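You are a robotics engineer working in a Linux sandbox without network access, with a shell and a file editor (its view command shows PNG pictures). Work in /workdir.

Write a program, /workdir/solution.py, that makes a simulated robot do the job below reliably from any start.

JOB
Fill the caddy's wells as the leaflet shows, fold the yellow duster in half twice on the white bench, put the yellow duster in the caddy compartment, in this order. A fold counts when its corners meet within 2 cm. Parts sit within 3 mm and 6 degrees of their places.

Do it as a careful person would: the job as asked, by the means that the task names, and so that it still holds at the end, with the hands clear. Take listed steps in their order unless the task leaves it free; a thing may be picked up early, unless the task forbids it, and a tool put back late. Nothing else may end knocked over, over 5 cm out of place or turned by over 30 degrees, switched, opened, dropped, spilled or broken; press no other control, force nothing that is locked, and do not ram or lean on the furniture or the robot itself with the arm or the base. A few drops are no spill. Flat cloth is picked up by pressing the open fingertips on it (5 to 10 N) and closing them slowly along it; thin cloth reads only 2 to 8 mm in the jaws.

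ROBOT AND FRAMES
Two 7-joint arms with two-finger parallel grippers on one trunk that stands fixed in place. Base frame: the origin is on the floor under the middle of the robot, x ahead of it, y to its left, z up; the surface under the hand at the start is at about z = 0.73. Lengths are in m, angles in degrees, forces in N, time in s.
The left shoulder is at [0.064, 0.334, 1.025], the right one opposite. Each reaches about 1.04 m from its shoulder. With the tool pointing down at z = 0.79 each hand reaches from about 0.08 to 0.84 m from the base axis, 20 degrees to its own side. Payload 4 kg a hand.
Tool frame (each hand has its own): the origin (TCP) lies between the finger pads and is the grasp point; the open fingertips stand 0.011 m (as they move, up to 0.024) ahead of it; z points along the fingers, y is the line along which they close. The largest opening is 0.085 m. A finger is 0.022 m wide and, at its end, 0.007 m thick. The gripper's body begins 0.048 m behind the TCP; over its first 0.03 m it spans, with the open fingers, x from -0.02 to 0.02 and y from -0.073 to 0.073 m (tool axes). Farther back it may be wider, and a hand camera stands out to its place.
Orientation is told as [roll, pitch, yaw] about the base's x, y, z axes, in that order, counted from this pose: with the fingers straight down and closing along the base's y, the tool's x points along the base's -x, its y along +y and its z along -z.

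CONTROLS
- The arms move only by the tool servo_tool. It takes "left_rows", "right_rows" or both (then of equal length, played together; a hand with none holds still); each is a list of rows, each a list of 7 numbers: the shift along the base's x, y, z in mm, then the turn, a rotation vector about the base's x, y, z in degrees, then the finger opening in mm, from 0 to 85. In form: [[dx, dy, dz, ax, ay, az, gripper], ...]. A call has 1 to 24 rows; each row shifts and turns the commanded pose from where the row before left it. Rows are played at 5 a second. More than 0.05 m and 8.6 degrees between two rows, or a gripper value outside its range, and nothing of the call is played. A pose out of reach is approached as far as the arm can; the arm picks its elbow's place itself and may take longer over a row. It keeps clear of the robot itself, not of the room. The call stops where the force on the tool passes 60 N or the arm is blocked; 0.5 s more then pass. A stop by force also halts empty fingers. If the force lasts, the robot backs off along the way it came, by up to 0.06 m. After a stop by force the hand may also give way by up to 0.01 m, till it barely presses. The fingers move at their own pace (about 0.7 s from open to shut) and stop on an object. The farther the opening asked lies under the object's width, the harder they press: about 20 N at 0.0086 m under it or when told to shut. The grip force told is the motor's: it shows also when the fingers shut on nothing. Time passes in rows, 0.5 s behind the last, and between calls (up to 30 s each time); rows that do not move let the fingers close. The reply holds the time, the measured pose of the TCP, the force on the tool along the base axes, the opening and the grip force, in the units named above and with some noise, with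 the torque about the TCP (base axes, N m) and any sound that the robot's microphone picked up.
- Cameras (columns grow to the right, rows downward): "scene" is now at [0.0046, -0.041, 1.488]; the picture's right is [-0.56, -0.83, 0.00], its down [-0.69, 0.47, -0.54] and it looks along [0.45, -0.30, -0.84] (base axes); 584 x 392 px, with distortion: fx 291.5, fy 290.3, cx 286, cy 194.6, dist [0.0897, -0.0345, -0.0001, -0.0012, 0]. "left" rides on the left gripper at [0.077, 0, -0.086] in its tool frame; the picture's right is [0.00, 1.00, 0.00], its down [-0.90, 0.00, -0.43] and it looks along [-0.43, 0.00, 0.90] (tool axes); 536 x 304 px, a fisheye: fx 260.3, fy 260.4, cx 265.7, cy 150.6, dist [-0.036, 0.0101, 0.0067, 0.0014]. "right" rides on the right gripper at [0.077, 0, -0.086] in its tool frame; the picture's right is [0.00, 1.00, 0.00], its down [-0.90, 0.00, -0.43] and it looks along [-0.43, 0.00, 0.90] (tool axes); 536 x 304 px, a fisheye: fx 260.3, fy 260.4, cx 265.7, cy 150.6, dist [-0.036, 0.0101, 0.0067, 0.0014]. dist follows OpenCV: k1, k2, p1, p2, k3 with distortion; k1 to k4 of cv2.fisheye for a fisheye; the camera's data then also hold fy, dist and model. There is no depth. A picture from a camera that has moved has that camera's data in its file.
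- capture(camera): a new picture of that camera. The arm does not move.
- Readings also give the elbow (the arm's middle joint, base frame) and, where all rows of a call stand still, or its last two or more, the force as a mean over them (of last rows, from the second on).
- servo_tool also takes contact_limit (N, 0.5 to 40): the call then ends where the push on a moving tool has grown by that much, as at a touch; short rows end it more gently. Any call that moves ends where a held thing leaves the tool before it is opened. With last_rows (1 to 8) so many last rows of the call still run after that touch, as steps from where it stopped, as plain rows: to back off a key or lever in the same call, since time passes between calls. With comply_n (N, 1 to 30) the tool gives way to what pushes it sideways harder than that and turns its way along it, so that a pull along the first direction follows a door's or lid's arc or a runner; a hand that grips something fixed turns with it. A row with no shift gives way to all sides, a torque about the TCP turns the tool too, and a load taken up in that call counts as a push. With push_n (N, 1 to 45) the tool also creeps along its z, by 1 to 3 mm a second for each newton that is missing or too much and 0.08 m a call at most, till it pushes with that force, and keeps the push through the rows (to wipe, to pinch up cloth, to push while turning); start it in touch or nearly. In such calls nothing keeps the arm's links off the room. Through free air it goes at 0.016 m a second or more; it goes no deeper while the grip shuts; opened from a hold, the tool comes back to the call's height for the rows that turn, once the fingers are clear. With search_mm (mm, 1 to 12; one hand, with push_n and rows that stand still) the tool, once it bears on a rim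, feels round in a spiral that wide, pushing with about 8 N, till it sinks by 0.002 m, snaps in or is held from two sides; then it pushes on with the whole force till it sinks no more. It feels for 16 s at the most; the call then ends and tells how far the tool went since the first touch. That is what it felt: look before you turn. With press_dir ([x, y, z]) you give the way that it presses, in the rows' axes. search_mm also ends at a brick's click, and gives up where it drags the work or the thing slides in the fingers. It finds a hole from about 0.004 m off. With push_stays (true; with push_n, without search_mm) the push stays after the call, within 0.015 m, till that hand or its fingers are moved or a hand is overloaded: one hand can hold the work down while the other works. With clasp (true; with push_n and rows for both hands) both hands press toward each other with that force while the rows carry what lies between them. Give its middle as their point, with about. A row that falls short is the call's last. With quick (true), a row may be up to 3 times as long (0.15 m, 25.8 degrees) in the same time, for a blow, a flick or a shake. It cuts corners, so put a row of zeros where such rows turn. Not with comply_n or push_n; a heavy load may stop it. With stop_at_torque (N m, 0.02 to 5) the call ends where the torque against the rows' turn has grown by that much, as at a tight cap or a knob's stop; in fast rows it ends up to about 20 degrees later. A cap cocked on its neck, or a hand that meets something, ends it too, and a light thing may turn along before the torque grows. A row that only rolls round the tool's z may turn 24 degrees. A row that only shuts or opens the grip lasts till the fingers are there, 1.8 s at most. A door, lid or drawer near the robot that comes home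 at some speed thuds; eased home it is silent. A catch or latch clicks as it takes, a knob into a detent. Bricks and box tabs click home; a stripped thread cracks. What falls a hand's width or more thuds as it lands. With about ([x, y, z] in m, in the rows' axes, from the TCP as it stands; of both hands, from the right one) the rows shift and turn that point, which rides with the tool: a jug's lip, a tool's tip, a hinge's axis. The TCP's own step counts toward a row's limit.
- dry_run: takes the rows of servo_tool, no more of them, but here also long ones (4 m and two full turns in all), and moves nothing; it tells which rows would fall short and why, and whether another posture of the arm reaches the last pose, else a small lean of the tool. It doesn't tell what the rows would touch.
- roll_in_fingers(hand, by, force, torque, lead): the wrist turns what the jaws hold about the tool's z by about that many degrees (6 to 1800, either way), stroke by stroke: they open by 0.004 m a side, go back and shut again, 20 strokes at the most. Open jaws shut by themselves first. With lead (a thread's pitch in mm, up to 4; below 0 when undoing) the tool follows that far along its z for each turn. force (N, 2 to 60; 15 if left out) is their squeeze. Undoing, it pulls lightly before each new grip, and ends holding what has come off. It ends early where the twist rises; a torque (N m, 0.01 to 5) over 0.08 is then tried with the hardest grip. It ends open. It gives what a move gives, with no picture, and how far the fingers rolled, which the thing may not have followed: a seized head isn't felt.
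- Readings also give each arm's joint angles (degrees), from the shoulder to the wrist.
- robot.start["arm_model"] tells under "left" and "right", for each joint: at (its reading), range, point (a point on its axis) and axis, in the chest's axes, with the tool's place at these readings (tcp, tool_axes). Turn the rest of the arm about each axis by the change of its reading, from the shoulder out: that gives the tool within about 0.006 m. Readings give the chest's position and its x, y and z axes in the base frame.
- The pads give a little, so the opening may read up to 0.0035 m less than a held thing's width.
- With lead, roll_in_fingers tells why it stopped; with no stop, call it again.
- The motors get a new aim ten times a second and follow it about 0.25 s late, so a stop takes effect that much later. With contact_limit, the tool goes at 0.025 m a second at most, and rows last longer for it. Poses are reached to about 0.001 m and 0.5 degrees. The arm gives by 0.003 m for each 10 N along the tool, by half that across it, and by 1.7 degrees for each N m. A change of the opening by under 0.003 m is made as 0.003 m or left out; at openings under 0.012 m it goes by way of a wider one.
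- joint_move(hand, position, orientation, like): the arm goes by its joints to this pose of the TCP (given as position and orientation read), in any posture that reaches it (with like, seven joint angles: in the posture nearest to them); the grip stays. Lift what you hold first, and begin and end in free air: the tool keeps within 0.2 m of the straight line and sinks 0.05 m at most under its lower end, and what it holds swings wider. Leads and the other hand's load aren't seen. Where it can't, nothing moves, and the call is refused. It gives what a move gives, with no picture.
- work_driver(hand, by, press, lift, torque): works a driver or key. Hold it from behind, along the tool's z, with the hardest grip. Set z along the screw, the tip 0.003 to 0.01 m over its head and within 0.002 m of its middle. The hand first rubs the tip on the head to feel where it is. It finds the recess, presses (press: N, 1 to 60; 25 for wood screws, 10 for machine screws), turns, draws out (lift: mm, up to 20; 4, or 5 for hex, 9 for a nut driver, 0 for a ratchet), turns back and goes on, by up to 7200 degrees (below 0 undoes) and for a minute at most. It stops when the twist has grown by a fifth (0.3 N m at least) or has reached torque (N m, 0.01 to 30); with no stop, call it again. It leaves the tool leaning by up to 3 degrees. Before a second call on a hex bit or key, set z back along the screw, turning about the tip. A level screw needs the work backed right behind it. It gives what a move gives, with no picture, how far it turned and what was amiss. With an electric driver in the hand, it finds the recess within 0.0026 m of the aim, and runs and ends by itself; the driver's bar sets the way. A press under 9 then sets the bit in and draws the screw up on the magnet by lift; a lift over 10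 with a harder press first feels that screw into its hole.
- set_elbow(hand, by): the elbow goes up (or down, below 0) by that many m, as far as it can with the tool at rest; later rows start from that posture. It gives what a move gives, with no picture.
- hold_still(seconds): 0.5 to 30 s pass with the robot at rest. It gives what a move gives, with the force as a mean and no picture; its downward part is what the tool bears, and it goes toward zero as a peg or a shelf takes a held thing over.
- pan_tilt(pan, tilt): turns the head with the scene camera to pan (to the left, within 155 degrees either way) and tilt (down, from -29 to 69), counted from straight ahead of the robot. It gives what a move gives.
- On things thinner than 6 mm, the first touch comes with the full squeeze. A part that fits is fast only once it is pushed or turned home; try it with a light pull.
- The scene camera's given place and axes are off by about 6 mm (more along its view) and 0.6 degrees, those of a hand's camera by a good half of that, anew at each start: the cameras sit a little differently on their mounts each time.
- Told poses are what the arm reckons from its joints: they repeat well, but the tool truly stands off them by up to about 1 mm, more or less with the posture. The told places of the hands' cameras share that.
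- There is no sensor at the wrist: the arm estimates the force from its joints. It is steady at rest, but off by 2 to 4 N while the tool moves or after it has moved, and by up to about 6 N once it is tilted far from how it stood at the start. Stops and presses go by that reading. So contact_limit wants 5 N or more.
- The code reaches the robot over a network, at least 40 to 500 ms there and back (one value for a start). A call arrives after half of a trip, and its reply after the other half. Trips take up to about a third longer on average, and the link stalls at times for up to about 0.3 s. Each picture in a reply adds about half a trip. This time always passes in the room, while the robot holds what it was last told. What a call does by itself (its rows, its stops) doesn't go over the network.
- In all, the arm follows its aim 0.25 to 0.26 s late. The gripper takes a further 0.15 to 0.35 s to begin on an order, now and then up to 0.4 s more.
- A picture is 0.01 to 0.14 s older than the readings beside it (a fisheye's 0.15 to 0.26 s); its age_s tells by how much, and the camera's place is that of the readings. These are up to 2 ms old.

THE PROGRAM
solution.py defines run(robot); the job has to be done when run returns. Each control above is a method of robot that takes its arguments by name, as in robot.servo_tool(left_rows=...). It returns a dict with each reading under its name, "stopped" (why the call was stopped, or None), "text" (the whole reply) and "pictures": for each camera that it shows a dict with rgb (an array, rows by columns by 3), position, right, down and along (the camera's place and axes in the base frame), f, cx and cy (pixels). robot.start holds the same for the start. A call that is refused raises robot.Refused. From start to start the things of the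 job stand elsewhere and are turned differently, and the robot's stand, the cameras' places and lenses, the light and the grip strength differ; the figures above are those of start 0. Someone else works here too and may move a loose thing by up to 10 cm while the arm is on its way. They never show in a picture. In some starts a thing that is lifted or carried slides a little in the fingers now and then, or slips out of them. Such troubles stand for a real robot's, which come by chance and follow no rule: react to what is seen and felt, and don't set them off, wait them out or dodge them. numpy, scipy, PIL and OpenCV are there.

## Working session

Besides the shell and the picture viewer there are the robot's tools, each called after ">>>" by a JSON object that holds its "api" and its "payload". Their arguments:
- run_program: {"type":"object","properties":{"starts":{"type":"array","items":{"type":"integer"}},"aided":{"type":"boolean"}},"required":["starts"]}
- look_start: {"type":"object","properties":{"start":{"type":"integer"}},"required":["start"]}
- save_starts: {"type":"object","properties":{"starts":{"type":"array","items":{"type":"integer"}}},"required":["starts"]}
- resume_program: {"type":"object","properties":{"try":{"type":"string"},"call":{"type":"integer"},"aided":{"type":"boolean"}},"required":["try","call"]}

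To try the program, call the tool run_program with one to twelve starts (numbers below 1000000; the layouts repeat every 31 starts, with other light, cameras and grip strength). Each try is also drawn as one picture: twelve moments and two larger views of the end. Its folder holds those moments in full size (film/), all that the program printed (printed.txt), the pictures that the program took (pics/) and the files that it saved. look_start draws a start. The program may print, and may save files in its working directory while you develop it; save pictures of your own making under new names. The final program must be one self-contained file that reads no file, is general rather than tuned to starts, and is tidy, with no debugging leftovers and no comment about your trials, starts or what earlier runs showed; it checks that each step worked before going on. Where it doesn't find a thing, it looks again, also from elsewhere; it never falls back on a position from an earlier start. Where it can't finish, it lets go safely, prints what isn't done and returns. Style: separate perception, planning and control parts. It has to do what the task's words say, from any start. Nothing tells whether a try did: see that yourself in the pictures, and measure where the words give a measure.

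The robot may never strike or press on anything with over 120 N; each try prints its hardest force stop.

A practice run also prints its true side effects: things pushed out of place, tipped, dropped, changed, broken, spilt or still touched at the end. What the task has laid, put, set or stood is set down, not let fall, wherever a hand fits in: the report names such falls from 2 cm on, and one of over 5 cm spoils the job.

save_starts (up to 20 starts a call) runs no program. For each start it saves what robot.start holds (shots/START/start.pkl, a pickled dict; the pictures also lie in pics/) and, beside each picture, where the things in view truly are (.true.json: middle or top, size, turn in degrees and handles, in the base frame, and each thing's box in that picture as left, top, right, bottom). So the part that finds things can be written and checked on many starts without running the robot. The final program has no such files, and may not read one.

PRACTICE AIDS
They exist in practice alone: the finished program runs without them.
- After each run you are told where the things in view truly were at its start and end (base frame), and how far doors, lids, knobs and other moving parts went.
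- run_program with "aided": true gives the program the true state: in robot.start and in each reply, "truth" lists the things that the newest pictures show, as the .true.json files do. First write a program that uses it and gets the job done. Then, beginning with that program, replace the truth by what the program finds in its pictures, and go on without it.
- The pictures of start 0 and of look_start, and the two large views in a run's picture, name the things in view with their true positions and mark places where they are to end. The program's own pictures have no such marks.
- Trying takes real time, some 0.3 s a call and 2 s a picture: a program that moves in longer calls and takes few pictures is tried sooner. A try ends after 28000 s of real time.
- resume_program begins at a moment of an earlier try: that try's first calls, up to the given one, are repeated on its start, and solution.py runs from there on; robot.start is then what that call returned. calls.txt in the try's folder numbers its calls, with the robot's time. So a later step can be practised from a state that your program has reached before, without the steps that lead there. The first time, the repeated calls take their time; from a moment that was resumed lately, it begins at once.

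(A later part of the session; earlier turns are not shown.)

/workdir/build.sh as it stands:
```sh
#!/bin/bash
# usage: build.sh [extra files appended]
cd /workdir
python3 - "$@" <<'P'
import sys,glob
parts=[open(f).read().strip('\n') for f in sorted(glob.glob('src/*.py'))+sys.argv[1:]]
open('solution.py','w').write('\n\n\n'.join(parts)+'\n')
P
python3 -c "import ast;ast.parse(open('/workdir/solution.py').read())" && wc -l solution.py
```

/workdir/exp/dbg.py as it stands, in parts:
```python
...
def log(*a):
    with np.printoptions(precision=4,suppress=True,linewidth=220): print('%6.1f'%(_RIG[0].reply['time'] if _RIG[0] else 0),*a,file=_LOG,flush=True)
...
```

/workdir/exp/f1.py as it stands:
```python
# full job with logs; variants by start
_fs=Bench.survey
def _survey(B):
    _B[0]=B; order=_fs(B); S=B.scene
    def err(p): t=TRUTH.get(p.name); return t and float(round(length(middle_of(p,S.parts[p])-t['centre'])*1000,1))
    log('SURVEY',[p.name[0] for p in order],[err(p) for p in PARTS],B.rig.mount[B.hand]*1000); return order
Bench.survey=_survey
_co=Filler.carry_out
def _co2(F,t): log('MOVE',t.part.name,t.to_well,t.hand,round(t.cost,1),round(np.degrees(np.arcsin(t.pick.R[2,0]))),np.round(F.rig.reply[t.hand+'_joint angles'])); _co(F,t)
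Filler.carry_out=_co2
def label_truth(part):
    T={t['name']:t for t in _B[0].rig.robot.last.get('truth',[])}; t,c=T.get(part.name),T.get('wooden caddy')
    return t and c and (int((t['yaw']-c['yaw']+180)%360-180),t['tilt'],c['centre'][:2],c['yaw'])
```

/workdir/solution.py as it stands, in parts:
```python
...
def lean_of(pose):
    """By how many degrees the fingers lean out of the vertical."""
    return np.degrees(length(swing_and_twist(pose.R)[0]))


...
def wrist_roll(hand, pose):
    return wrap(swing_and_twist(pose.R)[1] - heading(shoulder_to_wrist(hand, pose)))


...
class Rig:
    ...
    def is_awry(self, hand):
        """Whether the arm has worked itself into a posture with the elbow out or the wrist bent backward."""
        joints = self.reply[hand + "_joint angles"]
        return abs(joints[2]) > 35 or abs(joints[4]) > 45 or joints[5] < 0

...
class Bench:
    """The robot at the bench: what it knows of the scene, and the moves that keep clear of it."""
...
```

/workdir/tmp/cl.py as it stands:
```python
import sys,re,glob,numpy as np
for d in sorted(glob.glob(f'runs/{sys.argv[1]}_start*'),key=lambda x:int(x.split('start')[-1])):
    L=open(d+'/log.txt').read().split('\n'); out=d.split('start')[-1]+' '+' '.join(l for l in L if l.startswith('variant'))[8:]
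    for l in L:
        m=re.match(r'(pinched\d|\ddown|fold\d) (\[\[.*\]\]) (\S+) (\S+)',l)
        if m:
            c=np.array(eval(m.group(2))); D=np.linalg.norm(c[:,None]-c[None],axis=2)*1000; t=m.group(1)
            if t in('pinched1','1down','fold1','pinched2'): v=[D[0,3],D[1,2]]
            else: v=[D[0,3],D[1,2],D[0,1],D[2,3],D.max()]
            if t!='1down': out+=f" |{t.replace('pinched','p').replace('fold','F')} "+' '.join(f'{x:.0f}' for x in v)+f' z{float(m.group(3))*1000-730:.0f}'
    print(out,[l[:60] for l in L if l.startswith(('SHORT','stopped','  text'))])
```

>>> {"api": "run_program", "payload": {"starts": [600,601,602,603,604,605,606,607,608,609,610,611]}}

```text
start 600: the program ran to its end; ended at 623 s after 416 calls; force stops 0; side effects: none; picture: runs/047_start600/film.png
truly, at the start (base frame, m): wooden caddy middle [0.47, 0.041, 0.752], turned -47.0 degrees; green wax pot middle [0.585, 0.163, 0.761], turned 26.0 degrees; orange polish bottle middle [0.525, 0.231, 0.777], turned -22.0 degrees; blue polish bottle middle [0.543, 0.332, 0.768], turned 9.0 degrees; white swab tube middle [0.689, 0.002, 0.765], turned -78.0 degrees; red buffing brush middle [0.73, 0.052, 0.766], turned 40.0 degrees; yellow duster middle [0.723, -0.131, 0.73], its own corners [[0.54, -0.129, 0.731], [0.713, -0.308, 0.731], [0.897, -0.135, 0.731], [0.723, 0.044, 0.73]], 100% lying open; white bench top [0.689, 0.014, 0.73], turned -45.0 degrees; caddy compartment top [0.451, 0.023, 0.745], turned -47.0 degrees; polishing project board middle [0.501, 0.07, 0.734], turned -47.0 degrees; polishing kit leaflet middle [0.801, 0.169, 0.863], turned -45.0 degrees
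truly, at the end (base frame, m): wooden caddy middle [0.47, 0.04, 0.752], turned -47.0 degrees; green wax pot middle [0.476, 0.168, 0.769], turned -46.0 degrees; orange polish bottle middle [0.511, 0.13, 0.785], turned -47.0 degrees; blue polish bottle middle [0.544, 0.095, 0.785], turned -47.0 degrees; white swab tube middle [0.574, 0.063, 0.781], turned -43.0 degrees; red buffing brush middle [0.603, 0.032, 0.783], turned 21.0 degrees; yellow duster middle [0.451, 0.012, 0.751], its own corners [[0.451, -0.074, 0.747], [0.455, -0.072, 0.747], [0.455, -0.067, 0.746], [0.452, -0.064, 0.749]], 26% lying open; white bench top [0.689, 0.014, 0.73], turned -45.0 degrees; caddy compartment top [0.451, 0.023, 0.745], turned -47.0 degrees; door lever middle [0.538, 0.625, 1.021], turned to -0.0 degrees (shut 0.0, open 40.0); polishing project board middle [0.501, 0.07, 0.734], turned -47.0 degrees; door middle [0.334, 0.829, 0.999], turned to 0.0 degrees (shut 0.0, open 100.0)
truly, parts that move: door lever turns from 0 (shut) to 40 (open) degrees: -0 at the start, -0 to -0 on the way, -0 at the end; door turns from 0 (shut) to 100 (open) degrees: 0 at the start, 0 to 0 on the way, 0 at the end
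Done.

start 601: the program ran to its end; ended at 744 s after 515 calls; force stops 0; side effects: none; picture: runs/047_start601/film.png
truly, at the start (base frame, m): wooden caddy middle [0.361, -0.156, 0.752], turned -86.0 degrees; green wax pot middle [0.54, -0.376, 0.752], turned 121.0 degrees; orange polish bottle middle [0.397, -0.323, 0.777], turned -166.0 degrees; blue polish bottle middle [0.558, -0.096, 0.777], turned -123.0 degrees; white swab tube middle [0.526, -0.252, 0.773], turned -177.0 degrees; red buffing brush middle [0.695, -0.056, 0.766], turned -179.0 degrees; yellow duster middle [0.418, -0.571, 0.73], its own corners [[0.281, -0.45, 0.731], [0.294, -0.699, 0.731], [0.546, -0.689, 0.731], [0.533, -0.44, 0.731]], 100% lying open; white bench top [0.497, -0.377, 0.73], turned -90.0 degrees; caddy compartment top [0.335, -0.158, 0.745], turned -86.0 degrees; door middle [0.822, 0.45, 0.999], turned to 0.0 degrees (shut 0.0, open 100.0); polishing project board middle [0.402, -0.197, 0.734], turned -90.0 degrees; door lever middle [0.822, 0.161, 1.021], turned to -0.0 degrees (shut 0.0, open 40.0)
truly, at the end (base frame, m): wooden caddy middle [0.361, -0.156, 0.752], turned -86.0 degrees; green wax pot middle [0.447, -0.06, 0.769], turned -86.0 degrees; orange polish bottle middle [0.45, -0.112, 0.785], turned -87.0 degrees; blue polish bottle middle [0.453, -0.16, 0.785], turned -87.0 degrees; white swab tube middle [0.458, -0.203, 0.781], turned -88.0 degrees; red buffing brush middle [0.461, -0.245, 0.783], turned -19.0 degrees; yellow duster middle [0.33, -0.163, 0.751], its own corners [[0.278, -0.233, 0.747], [0.283, -0.232, 0.747], [0.284, -0.228, 0.746], [0.286, -0.227, 0.749]], 26% lying open; white bench top [0.497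, -0.377, 0.73], turned -90.0 degrees; caddy compartment top [0.335, -0.158, 0.745], turned -86.0 degrees
truly, parts that move: door turns from 0 (shut) to 100 (open) degrees: 0 at the start, 0 to 0 on the way, 0 at the end; door lever turns from 0 (shut) to 40 (open) degrees: -0 at the start, -0 to -0 on the way, -0 at the end
Done.

start 602: the program ran to its end; ended at 689 s after 474 calls; force stops 0; side effects: none; picture: runs/047_start602/film.png
truly, at the start (base frame, m): wooden caddy middle [0.457, -0.042, 0.752], turned -37.0 degrees; green wax pot middle [0.618, 0.072, 0.761], turned 21.0 degrees; orange polish bottle middle [0.717, 0.004, 0.768], turned -50.0 degrees; blue polish bottle middle [0.511, 0.173, 0.777], turned -45.0 degrees; white swab tube middle [0.524, 0.262, 0.764], turned -98.0 degrees; red buffing brush middle [0.609, 0.258, 0.766], turned -169.0 degrees; yellow duster middle [0.74, -0.233, 0.73], its own corners [[0.558, -0.212, 0.731], [0.712, -0.408, 0.731], [0.912, -0.254, 0.731], [0.758, -0.058, 0.731]], 100% lying open; white bench top [0.689, -0.057, 0.73], turned -45.0 degrees; caddy compartment top [0.441, -0.063, 0.745], turned -37.0 degrees; polishing project board middle [0.494, 0.004, 0.734], turned -45.0 degrees; polishing kit leaflet middle [0.801, 0.098, 0.863], turned -45.0 degrees; door lever middle [0.538, 0.554, 1.021], turned to -0.0 degrees (shut 0.0, open 40.0)
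truly, at the end (base frame, m): wooden caddy middle [0.457, -0.043, 0.752], turned -37.0 degrees; green wax pot middle [0.439, 0.085, 0.769], turned -38.0 degrees; orange polish bottle middle [0.482, 0.053, 0.785], turned -36.0 degrees; blue polish bottle middle [0.52, 0.025, 0.785], turned -37.0 degrees; white swab tube middle [0.555, -0.002, 0.781], turned -36.0 degrees; red buffing brush middle [0.589, -0.027, 0.783], turned 165.0 degrees; yellow duster middle [0.444, -0.074, 0.751], its own corners [[0.463, -0.158, 0.747], [0.464, -0.157, 0.747], [0.465, -0.153, 0.746], [0.462, -0.148, 0.749]], 26% lying open; white bench top [0.689, -0.057, 0.73], turned -45.0 degrees; caddy compartment top [0.441, -0.064, 0.745], turned -37.0 degrees; door lever middle [0.538, 0.554, 1.021], turned to -0.0 degrees (shut 0.0, open 40.0); polishing project board middle [0.494, 0.003, 0.734], turned -45.0 degrees; light switch rocker middle [0.766, 0.271, 1.193], turned to 7.0 degrees (shut -7.0, open 7.0)
truly, parts that move: door lever turns from 0 (shut) to 40 (open) degrees: -0 at the start, -0 to -0 on the way, -0 at the end; light switch rocker turns from -7 (shut) to 7 (open) degrees: 7 at the start, 7 to 7 on the way, 7 at the end
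green wax pot: it is not where it was seen
Done.

start 603: the program ran to its end; ended at 496 s after 347 calls; force stops 0; side effects: none; picture: runs/047_start603/film.png
truly, at the start (base frame, m): wooden caddy middle [0.464, -0.027, 0.752], turned -45.0 degrees; green wax pot middle [0.597, 0.112, 0.761], turned -34.0 degrees; orange polish bottle middle [0.683, -0.034, 0.768], turned 83.0 degrees; blue polish bottle middle [0.527, 0.183, 0.777], turned 82.0 degrees; white swab tube middle [0.579, 0.247, 0.764], turned -76.0 degrees; red buffing brush middle [0.423, 0.187, 0.766], turned -2.0 degrees; yellow duster middle [0.735, -0.222, 0.73], its own corners [[0.552, -0.226, 0.731], [0.731, -0.399, 0.731], [0.908, -0.22, 0.731], [0.729, -0.048, 0.731]], 100% lying open; white bench top [0.689, -0.057, 0.73], turned -45.0 degrees; caddy compartment top [0.445, -0.045, 0.745], turned -45.0 degrees; polishing project board middle [0.494, 0.004, 0.734], turned -45.0 degrees; light switch rocker middle [0.766, 0.271, 1.193], turned to 7.0 degrees (shut -7.0, open 7.0); polishing kit leaflet middle [0.801, 0.098, 0.863], turned -45.0 degrees; door lever middle [0.538, 0.554, 1.021], turned to -0.0 degrees (shut 0.0, open 40.0)
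truly, at the end (base frame, m): wooden caddy middle [0.464, -0.027, 0.752], turned -45.0 degrees; green wax pot middle [0.465, 0.101, 0.769], turned -44.0 degrees; orange polish bottle middle [0.503, 0.065, 0.785], turned -49.0 degrees; blue polish bottle middle [0.537, 0.031, 0.785], turned -46.0 degrees; white swab tube middle [0.568, 0.0, 0.781], turned -48.0 degrees; red buffing brush middle [0.597, -0.03, 0.783], turned -2.0 degrees; yellow duster middle [0.658, -0.26, 0.73], its own corners [[0.476, -0.264, 0.731], [0.655, -0.438, 0.731], [0.832, -0.258, 0.731], [0.654, -0.086, 0.731]], 100% lying open; white bench top [0.689, -0.057, 0.73], turned -45.0 degrees; caddy compartment top [0.446, -0.045, 0.745], turned -45.0 degrees; door lever middle [0.538, 0.554, 1.021], turned to -0.0 degrees (shut 0.0, open 40.0); polishing project board middle [0.494, 0.003, 0.734], turned -45.0 degrees; light switch rocker middle [0.766, 0.271, 1.193], turned to 7.0 degrees (shut -7.0, open 7.0)
truly, parts that move: light switch rocker turns from -7 (shut) to 7 (open) degrees: 7 at the start, 7 to 7 on the way, 7 at the end; door lever turns from 0 (shut) to 40 (open) degrees: -0 at the start, -0 to -0 on the way, -0 at the end
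Stopped: the left hand did not get there: the arm fell short
Stopped: the right hand did not get there: the arm fell short
Not done: fold the duster in half; fold it in half again; put it in the compartment

start 604: the program ran to its end; ended at 693 s after 469 calls; force stops 0; side effects: none; picture: runs/047_start604/film.png
truly, at the start (base frame, m): wooden caddy middle [0.359, -0.147, 0.752], turned -90.0 degrees; green wax pot middle [0.605, -0.019, 0.752], turned -36.0 degrees; orange polish bottle middle [0.524, -0.181, 0.777], turned 101.0 degrees; blue polish bottle middle [0.529, 0.022, 0.768], turned 174.0 degrees; white swab tube middle [0.469, -0.312, 0.764], turned -154.0 degrees; red buffing brush middle [0.454, 0.012, 0.766], turned -55.0 degrees; yellow duster middle [0.419, -0.454, 0.73], its own corners [[0.291, -0.323, 0.731], [0.286, -0.572, 0.731], [0.539, -0.579, 0.731], [0.543, -0.33, 0.731]], 100% lying open; white bench top [0.497, -0.327, 0.73], turned -90.0 degrees; caddy compartment top [0.333, -0.147, 0.745], turned -90.0 degrees; door middle [0.822, 0.5, 0.999], turned to 0.0 degrees (shut 0.0, open 100.0); primer can middle [0.717, -0.627, 0.809], turned -105.0 degrees; door lever middle [0.822, 0.211, 1.021], turned to -0.0 degrees (shut 0.0, open 40.0); silicone tub middle [0.697, -0.807, 0.78], turned -76.0 degrees; polishing kit leaflet middle [0.686, -0.297, 0.863], turned -90.0 degrees
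truly, at the end (base frame, m): wooden caddy middle [0.359, -0.147, 0.752], turned -90.0 degrees; green wax pot middle [0.451, -0.057, 0.769], turned -89.0 degrees; orange polish bottle middle [0.452, -0.109, 0.785], turned -93.0 degrees; blue polish bottle middle [0.452, -0.158, 0.785], turned -91.0 degrees; white swab tube middle [0.451, -0.202, 0.781], turned -90.0 degrees; red buffing brush middle [0.451, -0.243, 0.783], turned -54.0 degrees; yellow duster middle [0.325, -0.158, 0.751], its own corners [[0.268, -0.222, 0.748], [0.272, -0.221, 0.747], [0.276, -0.219, 0.746], [0.274, -0.214, 0.749]], 27% lying open; white bench top [0.497, -0.327, 0.73], turned -90.0 degrees; caddy compartment top [0.333, -0.147, 0.745], turned -90.0 degrees
truly, parts that move: door turns from 0 (shut) to 100 (open) degrees: 0 at the start, 0 to 0 on the way, 0 at the end; door lever turns from 0 (shut) to 40 (open) degrees: -0 at the start, -0 to -0 on the way, -0 at the end
Done.

start 605: the program ran to its end; ended at 793 s after 572 calls; force stops 0; side effects: none; picture: runs/047_start605/film.png
truly, at the start (base frame, m): wooden caddy middle [0.482, 0.051, 0.752], turned -49.0 degrees; green wax pot middle [0.592, 0.264, 0.761], turned -133.0 degrees; orange polish bottle middle [0.727, 0.129, 0.777], turned 131.0 degrees; blue polish bottle middle [0.514, 0.272, 0.777], turned 147.0 degrees; white swab tube middle [0.588, 0.335, 0.743], turned -45.0 degrees; red buffing brush middle [0.613, 0.168, 0.775], turned 152.0 degrees; yellow duster middle [0.756, -0.168, 0.73], its own corners [[0.573, -0.18, 0.731], [0.76, -0.346, 0.731], [0.929, -0.159, 0.731], [0.743, 0.006, 0.731]], 100% lying open; white bench top [0.724, 0.049, 0.73], turned -45.0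 degrees; caddy compartment top [0.463, 0.034, 0.745], turned -49.0 degrees; polishing project board middle [0.53, 0.11, 0.734], turned -45.0 degrees; polishing kit leaflet middle [0.836, 0.204, 0.863], turned -45.0 degrees; door lever middle [0.573, 0.66, 1.021], turned to -0.0 degrees (shut 0.0, open 40.0)
truly, at the end (base frame, m): wooden caddy middle [0.483, 0.051, 0.752], turned -49.0 degrees; green wax pot middle [0.492, 0.18, 0.769], turned -47.0 degrees; orange polish bottle middle [0.527, 0.14, 0.785], turned -49.0 degrees; blue polish bottle middle [0.557, 0.104, 0.785], turned -48.0 degrees; white swab tube middle [0.588, 0.071, 0.781], turned -53.0 degrees; red buffing brush middle [0.615, 0.039, 0.783], turned 151.0 degrees; yellow duster middle [0.467, 0.023, 0.751], its own corners [[0.466, -0.064, 0.747], [0.467, -0.06, 0.746], [0.465, -0.055, 0.746], [0.465, -0.053, 0.749]], 27% lying open; white bench top [0.724, 0.049, 0.73], turned -45.0 degrees; caddy compartment top [0.463, 0.034, 0.745], turned -49.0 degrees; door middle [0.369, 0.864, 0.999], turned to 0.0 degrees (shut 0.0, open 100.0); door lever middle [0.573, 0.66, 1.021], turned to -0.0 degrees (shut 0.0, open 40.0)
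truly, parts that move: door lever turns from 0 (shut) to 40 (open) degrees: -0 at the start, -0 to -0 on the way, -0 at the end; door turns from 0 (shut) to 100 (open) degrees: 0 at the start, 0 to 0 on the way, 0 at the end
white swab tube: it is not where it was put
Done.

start 606: the program ran to its end; ended at 667 s after 471 calls; force stops 0; side effects: none; picture: runs/047_start606/film.png
truly, at the start (base frame, m): wooden caddy middle [0.36, -0.212, 0.752], turned -87.0 degrees; green wax pot middle [0.618, -0.078, 0.752], turned -157.0 degrees; orange polish bottle middle [0.535, -0.207, 0.777], turned -8.0 degrees; blue polish bottle middle [0.492, -0.388, 0.769], turned -126.0 degrees; white swab tube middle [0.529, -0.287, 0.773], turned 81.0 degrees; red buffing brush middle [0.532, -0.101, 0.775], turned -159.0 degrees; yellow duster middle [0.419, -0.503, 0.73], its own corners [[0.291, -0.373, 0.731], [0.287, -0.622, 0.731], [0.539, -0.629, 0.731], [0.543, -0.379, 0.731]], 100% lying open; white bench top [0.497, -0.377, 0.73], turned -90.0 degrees; caddy compartment top [0.334, -0.213, 0.745], turned -87.0 degrees; polishing project board middle [0.403, -0.21, 0.734], turned -87.0 degrees; primer can middle [0.717, -0.677, 0.809], turned -105.0 degrees; polishing kit leaflet middle [0.686, -0.347, 0.863], turned -90.0 degrees; door lever middle [0.822, 0.162, 1.021], turned to -0.0 degrees (shut 0.0, open 40.0)
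truly, at the end (base frame, m): wooden caddy middle [0.36, -0.212, 0.752], turned -87.0 degrees; green wax pot middle [0.447, -0.117, 0.769], turned -89.0 degrees; orange polish bottle middle [0.45, -0.169, 0.785], turned -86.0 degrees; blue polish bottle middle [0.452, -0.217, 0.785], turned -84.0 degrees; white swab tube middle [0.455, -0.261, 0.781], turned -87.0 degrees; red buffing brush middle [0.456, -0.303, 0.783], turned -168.0 degrees; yellow duster middle [0.325, -0.219, 0.751], its own corners [[0.272, -0.289, 0.748], [0.274, -0.285, 0.747], [0.278, -0.281, 0.746], [0.277, -0.281, 0.749]], 27% lying open; white bench top [0.497, -0.377, 0.73], turned -90.0 degrees; caddy compartment top [0.334, -0.213, 0.745], turned -87.0 degrees
truly, parts that move: door lever turns from 0 (shut) to 40 (open) degrees: -0 at the start, -0 to -0 on the way, -0 at the end
Done.

start 607: the program ran to its end; ended at 620 s after 390 calls; force stops 0; side effects: none; picture: runs/047_start607/film.png
truly, at the start (base frame, m): wooden caddy middle [0.409, 0.07, 0.752], turned -46.0 degrees; green wax pot middle [0.683, 0.08, 0.752], turned 112.0 degrees; orange polish bottle middle [0.57, 0.144, 0.777], turned -16.0 degrees; blue polish bottle middle [0.566, 0.379, 0.768], turned -81.0 degrees; white swab tube middle [0.508, 0.328, 0.764], turned -12.0 degrees; red buffing brush middle [0.463, 0.264, 0.775], turned 22.0 degrees; yellow duster middle [0.687, -0.095, 0.73], its own corners [[0.504, -0.093, 0.731], [0.678, -0.273, 0.731], [0.861, -0.099, 0.731], [0.688, 0.08, 0.73]], 100% lying open; white bench top [0.653, 0.049, 0.73], turned -45.0 degrees; caddy compartment top [0.39, 0.051, 0.745], turned -46.0 degrees; light switch rocker middle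 [0.731, 0.377, 1.193], turned to 7.0 degrees (shut -7.0, open 7.0); polishing kit leaflet middle [0.766, 0.204, 0.863], turned -45.0 degrees; door lever middle [0.503, 0.66, 1.021], turned to -0.0 degrees (shut 0.0, open 40.0); polishing project board middle [0.44, 0.099, 0.734], turned -46.0 degrees
truly, at the end (base frame, m): wooden caddy middle [0.409, 0.069, 0.752], turned -46.0 degrees; green wax pot middle [0.413, 0.198, 0.769], turned -45.0 degrees; orange polish bottle middle [0.449, 0.16, 0.785], turned -48.0 degrees; blue polish bottle middle [0.482, 0.126, 0.785], turned -45.0 degrees; white swab tube middle [0.513, 0.094, 0.781], turned -45.0 degrees; red buffing brush middle [0.542, 0.064, 0.783], turned 13.0 degrees; yellow duster middle [0.392, 0.042, 0.751], its own corners [[0.398, -0.043, 0.747], [0.396, -0.042, 0.747], [0.395, -0.04, 0.746], [0.397, -0.034, 0.748]], 26% lying open; white bench top [0.653, 0.049, 0.73], turned -45.0 degrees; caddy compartment top [0.39, 0.051, 0.745], turned -46.0 degrees; door lever middle [0.503, 0.66, 1.021], turned to -0.0 degrees (shut 0.0, open 40.0); polishing project board middle [0.44, 0.099, 0.734], turned -46.0 degrees; light switch rocker middle [0.731, 0.377, 1.193], turned to 7.0 degrees (shut -7.0, open 7.0)
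truly, parts that move: light switch rocker turns from -7 (shut) to 7 (open) degrees: 7 at the start, 7 to 7 on the way, 7 at the end; door lever turns from 0 (shut) to 40 (open) degrees: -0 at the start, -0 to -0 on the way, -0 at the end
Done.

start 608: the program ran to its end; ended at 888 s after 489 calls; force stops 0; side effects: none; picture: runs/047_start608/film.png
truly, at the start (base frame, m): wooden caddy middle [0.511, -0.021, 0.752], turned 147.0 degrees; green wax pot middle [0.523, 0.328, 0.752], turned 32.0 degrees; orange polish bottle middle [0.632, 0.134, 0.777], turned -131.0 degrees; blue polish bottle middle [0.45, 0.202, 0.777], turned 92.0 degrees; white swab tube middle [0.557, 0.286, 0.764], turned 134.0 degrees; red buffing brush middle [0.759, 0.035, 0.766], turned -139.0 degrees; yellow duster middle [0.723, -0.131, 0.73], its own corners [[0.54, -0.129, 0.731], [0.713, -0.308, 0.731], [0.897, -0.135, 0.731], [0.723, 0.045, 0.731]], 100% lying open; white bench top [0.689, 0.014, 0.73], turned -45.0 degrees; caddy compartment top [0.526, 0.001, 0.745], turned 147.0 degrees; polishing project board middle [0.494, 0.074, 0.734], turned -45.0 degrees; polishing kit leaflet middle [0.801, 0.169, 0.863], turned -45.0 degrees; door lever middle [0.538, 0.625, 1.021], turned to -0.0 degrees (shut 0.0, open 40.0)
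truly, at the end (base frame, m): wooden caddy middle [0.511, -0.021, 0.752], turned 147.0 degrees; green wax pot middle [0.535, -0.147, 0.769], turned 146.0 degrees; orange polish bottle middle [0.493, -0.118, 0.785], turned 149.0 degrees; blue polish bottle middle [0.452, -0.092, 0.785], turned 146.0 degrees; white swab tube middle [0.416, -0.068, 0.781], turned 148.0 degrees; red buffing brush middle [0.38, -0.045, 0.783], turned -110.0 degrees; yellow duster middle [0.535, 0.003, 0.752], its own corners [[0.56, -0.084, 0.747], [0.556, -0.074, 0.746], [0.554, -0.069, 0.746], [0.553, -0.074, 0.749]], 26% lying open; white bench top [0.689, 0.014, 0.73], turned -45.0 degrees; caddy compartment top [0.525, 0.001, 0.745], turned 147.0 degrees; door lever middle [0.538, 0.625, 1.021], turned to -0.0 degrees (shut 0.0, open 40.0); polishing project board middle [0.494, 0.074, 0.734], turned -45.0 degrees; light switch rocker middle [0.766, 0.342, 1.193], turned to 7.0 degrees (shut -7.0, open 7.0); door middle [0.334, 0.829, 0.999], turned to 0.0 degrees (shut 0.0, open 100.0)
truly, parts that move: door lever turns from 0 (shut) to 40 (open) degrees: -0 at the start, -0 to -0 on the way, -0 at the end; door turns from 0 (shut) to 100 (open) degrees: 0 at the start, 0 to 0 on the way, 0 at the end; light switch rocker turns from -7 (shut) to 7 (open) degrees: 7 at the start, 7 to 7 on the way, 7 at the end
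Done.

start 609: the program ran to its end; ended at 839 s after 551 calls; force stops 0; side effects: none; picture: runs/047_start609/film.png
truly, at the start (base frame, m): wooden caddy middle [0.439, -0.015, 0.752], turned -43.0 degrees; green wax pot middle [0.544, 0.252, 0.752], turned 138.0 degrees; orange polish bottle middle [0.613, 0.067, 0.777], turned 123.0 degrees; blue polish bottle middle [0.68, -0.008, 0.744], turned 39.0 degrees; white swab tube middle [0.676, -0.042, 0.764], turned 30.0 degrees; red buffing brush middle [0.564, 0.108, 0.775], turned -43.0 degrees; yellow duster middle [0.723, -0.202, 0.73], its own corners [[0.54, -0.2, 0.731], [0.713, -0.379, 0.731], [0.897, -0.205, 0.731], [0.723, -0.026, 0.731]], 100% lying open; white bench top [0.689, -0.057, 0.73], turned -45.0 degrees; caddy compartment top [0.421, -0.034, 0.745], turned -43.0 degrees; polishing project board middle [0.468, 0.017, 0.734], turned -43.0 degrees; door lever middle [0.538, 0.554, 1.021], turned to -0.0 degrees (shut 0.0, open 40.0)
truly, at the end (base frame, m): wooden caddy middle [0.438, -0.015, 0.752], turned -43.0 degrees; green wax pot middle [0.436, 0.113, 0.769], turned -43.0 degrees; orange polish bottle middle [0.474, 0.077, 0.785], turned -44.0 degrees; blue polish bottle middle [0.508, 0.045, 0.785], turned -41.0 degrees; white swab tube middle [0.541, 0.015, 0.781], turned -41.0 degrees; red buffing brush middle [0.572, -0.014, 0.783], turned -42.0 degrees; yellow duster middle [0.421, -0.042, 0.75], its own corners [[0.428, -0.127, 0.747], [0.433, -0.126, 0.747], [0.431, -0.122, 0.746], [0.429, -0.118, 0.749]], 27% lying open; white bench top [0.689, -0.057, 0.73], turned -45.0 degrees; caddy compartment top [0.421, -0.034, 0.745], turned -43.0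 degrees; door lever middle [0.538, 0.554, 1.021], turned to -0.0 degrees (shut 0.0, open 40.0); polishing project board middle [0.468, 0.016, 0.734], turned -43.0 degrees; light switch rocker middle [0.766, 0.271, 1.193], turned to 7.0 degrees (shut -7.0, open 7.0)
truly, parts that move: door lever turns from 0 (shut) to 40 (open) degrees: -0 at the start, -0 to -0 on the way, -0 at the end; light switch rocker turns from -7 (shut) to 7 (open) degrees: 7 at the start, 7 to 7 on the way, 7 at the end
Done.

start 610: the program ran to its end; ended at 680 s after 392 calls; force stops 0; side effects: none; picture: runs/047_start610/film.png
truly, at the start (base frame, m): wooden caddy middle [0.413, 0.077, 0.752], turned -45.0 degrees; green wax pot middle [0.507, 0.248, 0.761], turned -44.0 degrees; orange polish bottle middle [0.616, 0.138, 0.777], turned 50.0 degrees; blue polish bottle middle [0.558, 0.166, 0.777], turned -67.0 degrees; white swab tube middle [0.682, 0.038, 0.765], turned -12.0 degrees; red buffing brush middle [0.658, 0.092, 0.766], turned 158.0 degrees; yellow duster middle [0.687, -0.095, 0.73], its own corners [[0.504, -0.093, 0.731], [0.678, -0.273, 0.731], [0.861, -0.099, 0.731], [0.688, 0.08, 0.731]], 100% lying open; white bench top [0.653, 0.049, 0.73], turned -45.0 degrees; caddy compartment top [0.395, 0.058, 0.745], turned -45.0 degrees; polishing project board middle [0.444, 0.107, 0.734], turned -45.0 degrees; polishing kit leaflet middle [0.756, 0.201, 0.863], turned -45.0 degrees; door lever middle [0.502, 0.66, 1.021], turned to -0.0 degrees (shut 0.0, open 40.0)
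truly, at the end (base frame, m): wooden caddy middle [0.413, 0.076, 0.752], turned -45.0 degrees; green wax pot middle [0.413, 0.205, 0.769], turned -42.0 degrees; orange polish bottle middle [0.45, 0.168, 0.785], turned -41.0 degrees; blue polish bottle middle [0.485, 0.135, 0.785], turned -43.0 degrees; white swab tube middle [0.516, 0.104, 0.781], turned -47.0 degrees; red buffing brush middle [0.546, 0.074, 0.783], turned 158.0 degrees; yellow duster middle [0.395, 0.046, 0.751], its own corners [[0.403, -0.041, 0.748], [0.402, -0.039, 0.747], [0.402, -0.034, 0.746], [0.401, -0.031, 0.749]], 26% lying open; white bench top [0.653, 0.049, 0.73], turned -45.0 degrees; caddy compartment top [0.395, 0.058, 0.745], turned -45.0 degrees; door lever middle [0.502, 0.66, 1.021], turned to -0.0 degrees (shut 0.0, open 40.0); polishing project board middle [0.444, 0.107, 0.734], turned -45.0 degrees
truly, parts that move: door lever turns from 0 (shut) to 40 (open) degrees: -0 at the start, -0 to -0 on the way, -0 at the end
Done.

start 611: the program ran to its end; ended at 847 s after 464 calls; force stops 0; side effects: none; picture: runs/047_start611/film.png
truly, at the start (base frame, m): wooden caddy middle [0.43, 0.06, 0.752], turned -44.0 degrees; green wax pot middle [0.517, 0.219, 0.761], turned -44.0 degrees; orange polish bottle middle [0.64, 0.028, 0.768], turned -129.0 degrees; blue polish bottle middle [0.473, 0.261, 0.777], turned -44.0 degrees; white swab tube middle [0.5, 0.354, 0.764], turned 152.0 degrees; red buffing brush middle [0.65, 0.109, 0.775], turned -29.0 degrees; yellow duster middle [0.729, -0.136, 0.73], its own corners [[0.546, -0.127, 0.731], [0.713, -0.313, 0.731], [0.902, -0.146, 0.731], [0.736, 0.039, 0.731]], 100% lying open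; white bench top [0.653, 0.049, 0.73], turned -45.0 degrees; caddy compartment top [0.412, 0.041, 0.745], turned -44.0 degrees; light switch rocker middle [0.731, 0.377, 1.193], turned to 7.0 degrees (shut -7.0, open 7.0); polishing kit leaflet middle [0.747, 0.199, 0.863], turned -45.0 degrees; polishing project board middle [0.46, 0.091, 0.734], turned -44.0 degrees; door lever middle [0.503, 0.66, 1.021], turned to -0.0 degrees (shut 0.0, open 40.0)
truly, at the end (base frame, m): wooden caddy middle [0.43, 0.059, 0.752], turned -44.0 degrees; green wax pot middle [0.43, 0.188, 0.769], turned -45.0 degrees; orange polish bottle middle [0.468, 0.152, 0.785], turned -45.0 degrees; blue polish bottle middle [0.502, 0.118, 0.785], turned -44.0 degrees; white swab tube middle [0.534, 0.088, 0.781], turned -44.0 degrees; red buffing brush middle [0.563, 0.058, 0.783], turned -31.0 degrees; yellow duster middle [0.415, 0.032, 0.751], its own corners [[0.424, -0.053, 0.747], [0.426, -0.052, 0.747], [0.424, -0.047, 0.746], [0.423, -0.045, 0.749]], 26% lying open; white bench top [0.653, 0.049, 0.73], turned -45.0 degrees; caddy compartment top [0.412, 0.041, 0.745], turned -44.0 degrees; door lever middle [0.503, 0.66, 1.021], turned to -0.0 degrees (shut 0.0, open 40.0); light switch rocker middle [0.731, 0.377, 1.193], turned to 7.0 degrees (shut -7.0, open 7.0); polishing project board middle [0.46, 0.09, 0.734], turned -44.0 degrees; polishing kit leaflet middle [0.747, 0.199, 0.863], turned -45.0 degrees
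truly, parts that move: light switch rocker turns from -7 (shut) to 7 (open) degrees: 7 at the start, 7 to 7 on the way, 7 at the end; door lever turns from 0 (shut) to 40 (open) degrees: -0 at the start, -0 to -0 on the way, -0 at the end
green wax pot: it is not where it was seen
Done.
```

```bash
cd /workdir; ls runs/047_start603 runs/047_start603/film; tail -42 runs/047_start603/calls.txt | cut -c1-330
```

```text
runs/047_start603:
calls.txt
film
film.png
pics
printed.txt
solution.py

runs/047_start603/film:
00_0s.png
01_25s.png
02_54s.png
03_76s.png
04_103s.png
05_131s.png
06_165s.png
07_207s.png
08_258s.png
09_321s.png
10_400s.png
11_496s.png
305 438.6 s servo_tool
306 439.8 s hold_still
307 439.9 s capture
308 440.4 s dry_run
309 441.6 s servo_tool
310 442.8 s hold_still
311 442.9 s capture
312 444.9 s servo_tool
313 445.1 s dry_run
314 447.8 s servo_tool
315 448.9 s hold_still
316 449.1 s capture
317 450.8 s servo_tool
318 452.2 s servo_tool
319 453.4 s hold_still
320 454.4 s servo_tool
321 456.3 s servo_tool
322 459.6 s servo_tool
323 461.0 s servo_tool
324 462.7 s servo_tool
325 462.9 s dry_run
326 465.6 s servo_tool
327 466.8 s hold_still
328 466.9 s capture
329 467.4 s dry_run
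330 468.6 s servo_tool
331 469.7 s hold_still
332 469.9 s capture
333 472.3 s servo_tool
334 472.5 s dry_run
335 474.3 s servo_tool
336 477.7 s servo_tool
337 478.9 s hold_still
338 480.1 s hold_still
339 483.4 s servo_tool
340 483.6 s dry_run
341 485.2 s servo_tool
342 486.4 s hold_still
343 489.1 s set_elbow
344 490.3 s hold_still
345 494.9 s servo_tool
346 496.1 s hold_still
```

View /workdir/runs/047_start603/film.png

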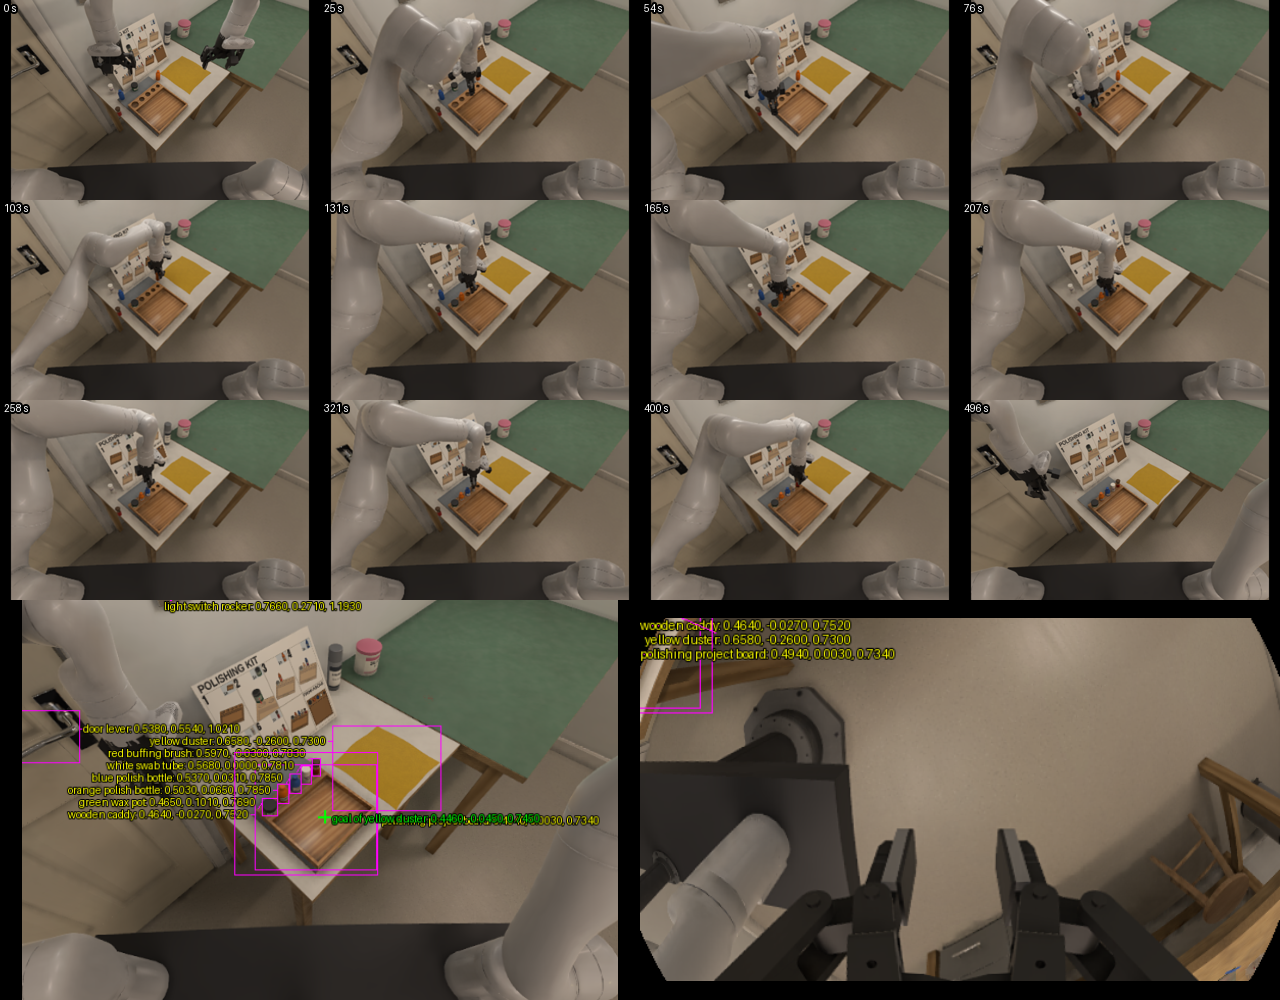

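```bash
cd /workdir; cat >> exp/f1.py <<'E'
_tr=Bench.travel
def _tr2(B,hand,goal,opening=None,load=None):
    try: _tr(B,hand,goal,opening,load)
    finally: log('TRAVEL',B.rig.robot.n,hand,np.round(goal.p,3),round(lean_of(goal)),round(np.degrees(wrist_roll(hand,goal))),np.round(B.rig.reply[hand+'_joint angles']),'AWRY' if B.rig.is_awry(hand) else '')
Bench.travel=_tr2
E
./build.sh exp/dbg.py exp/cl.py exp/f1.py; cp runs/047_start600/solution.py tmp/final_047.py
```

```text
2815 solution.py
```

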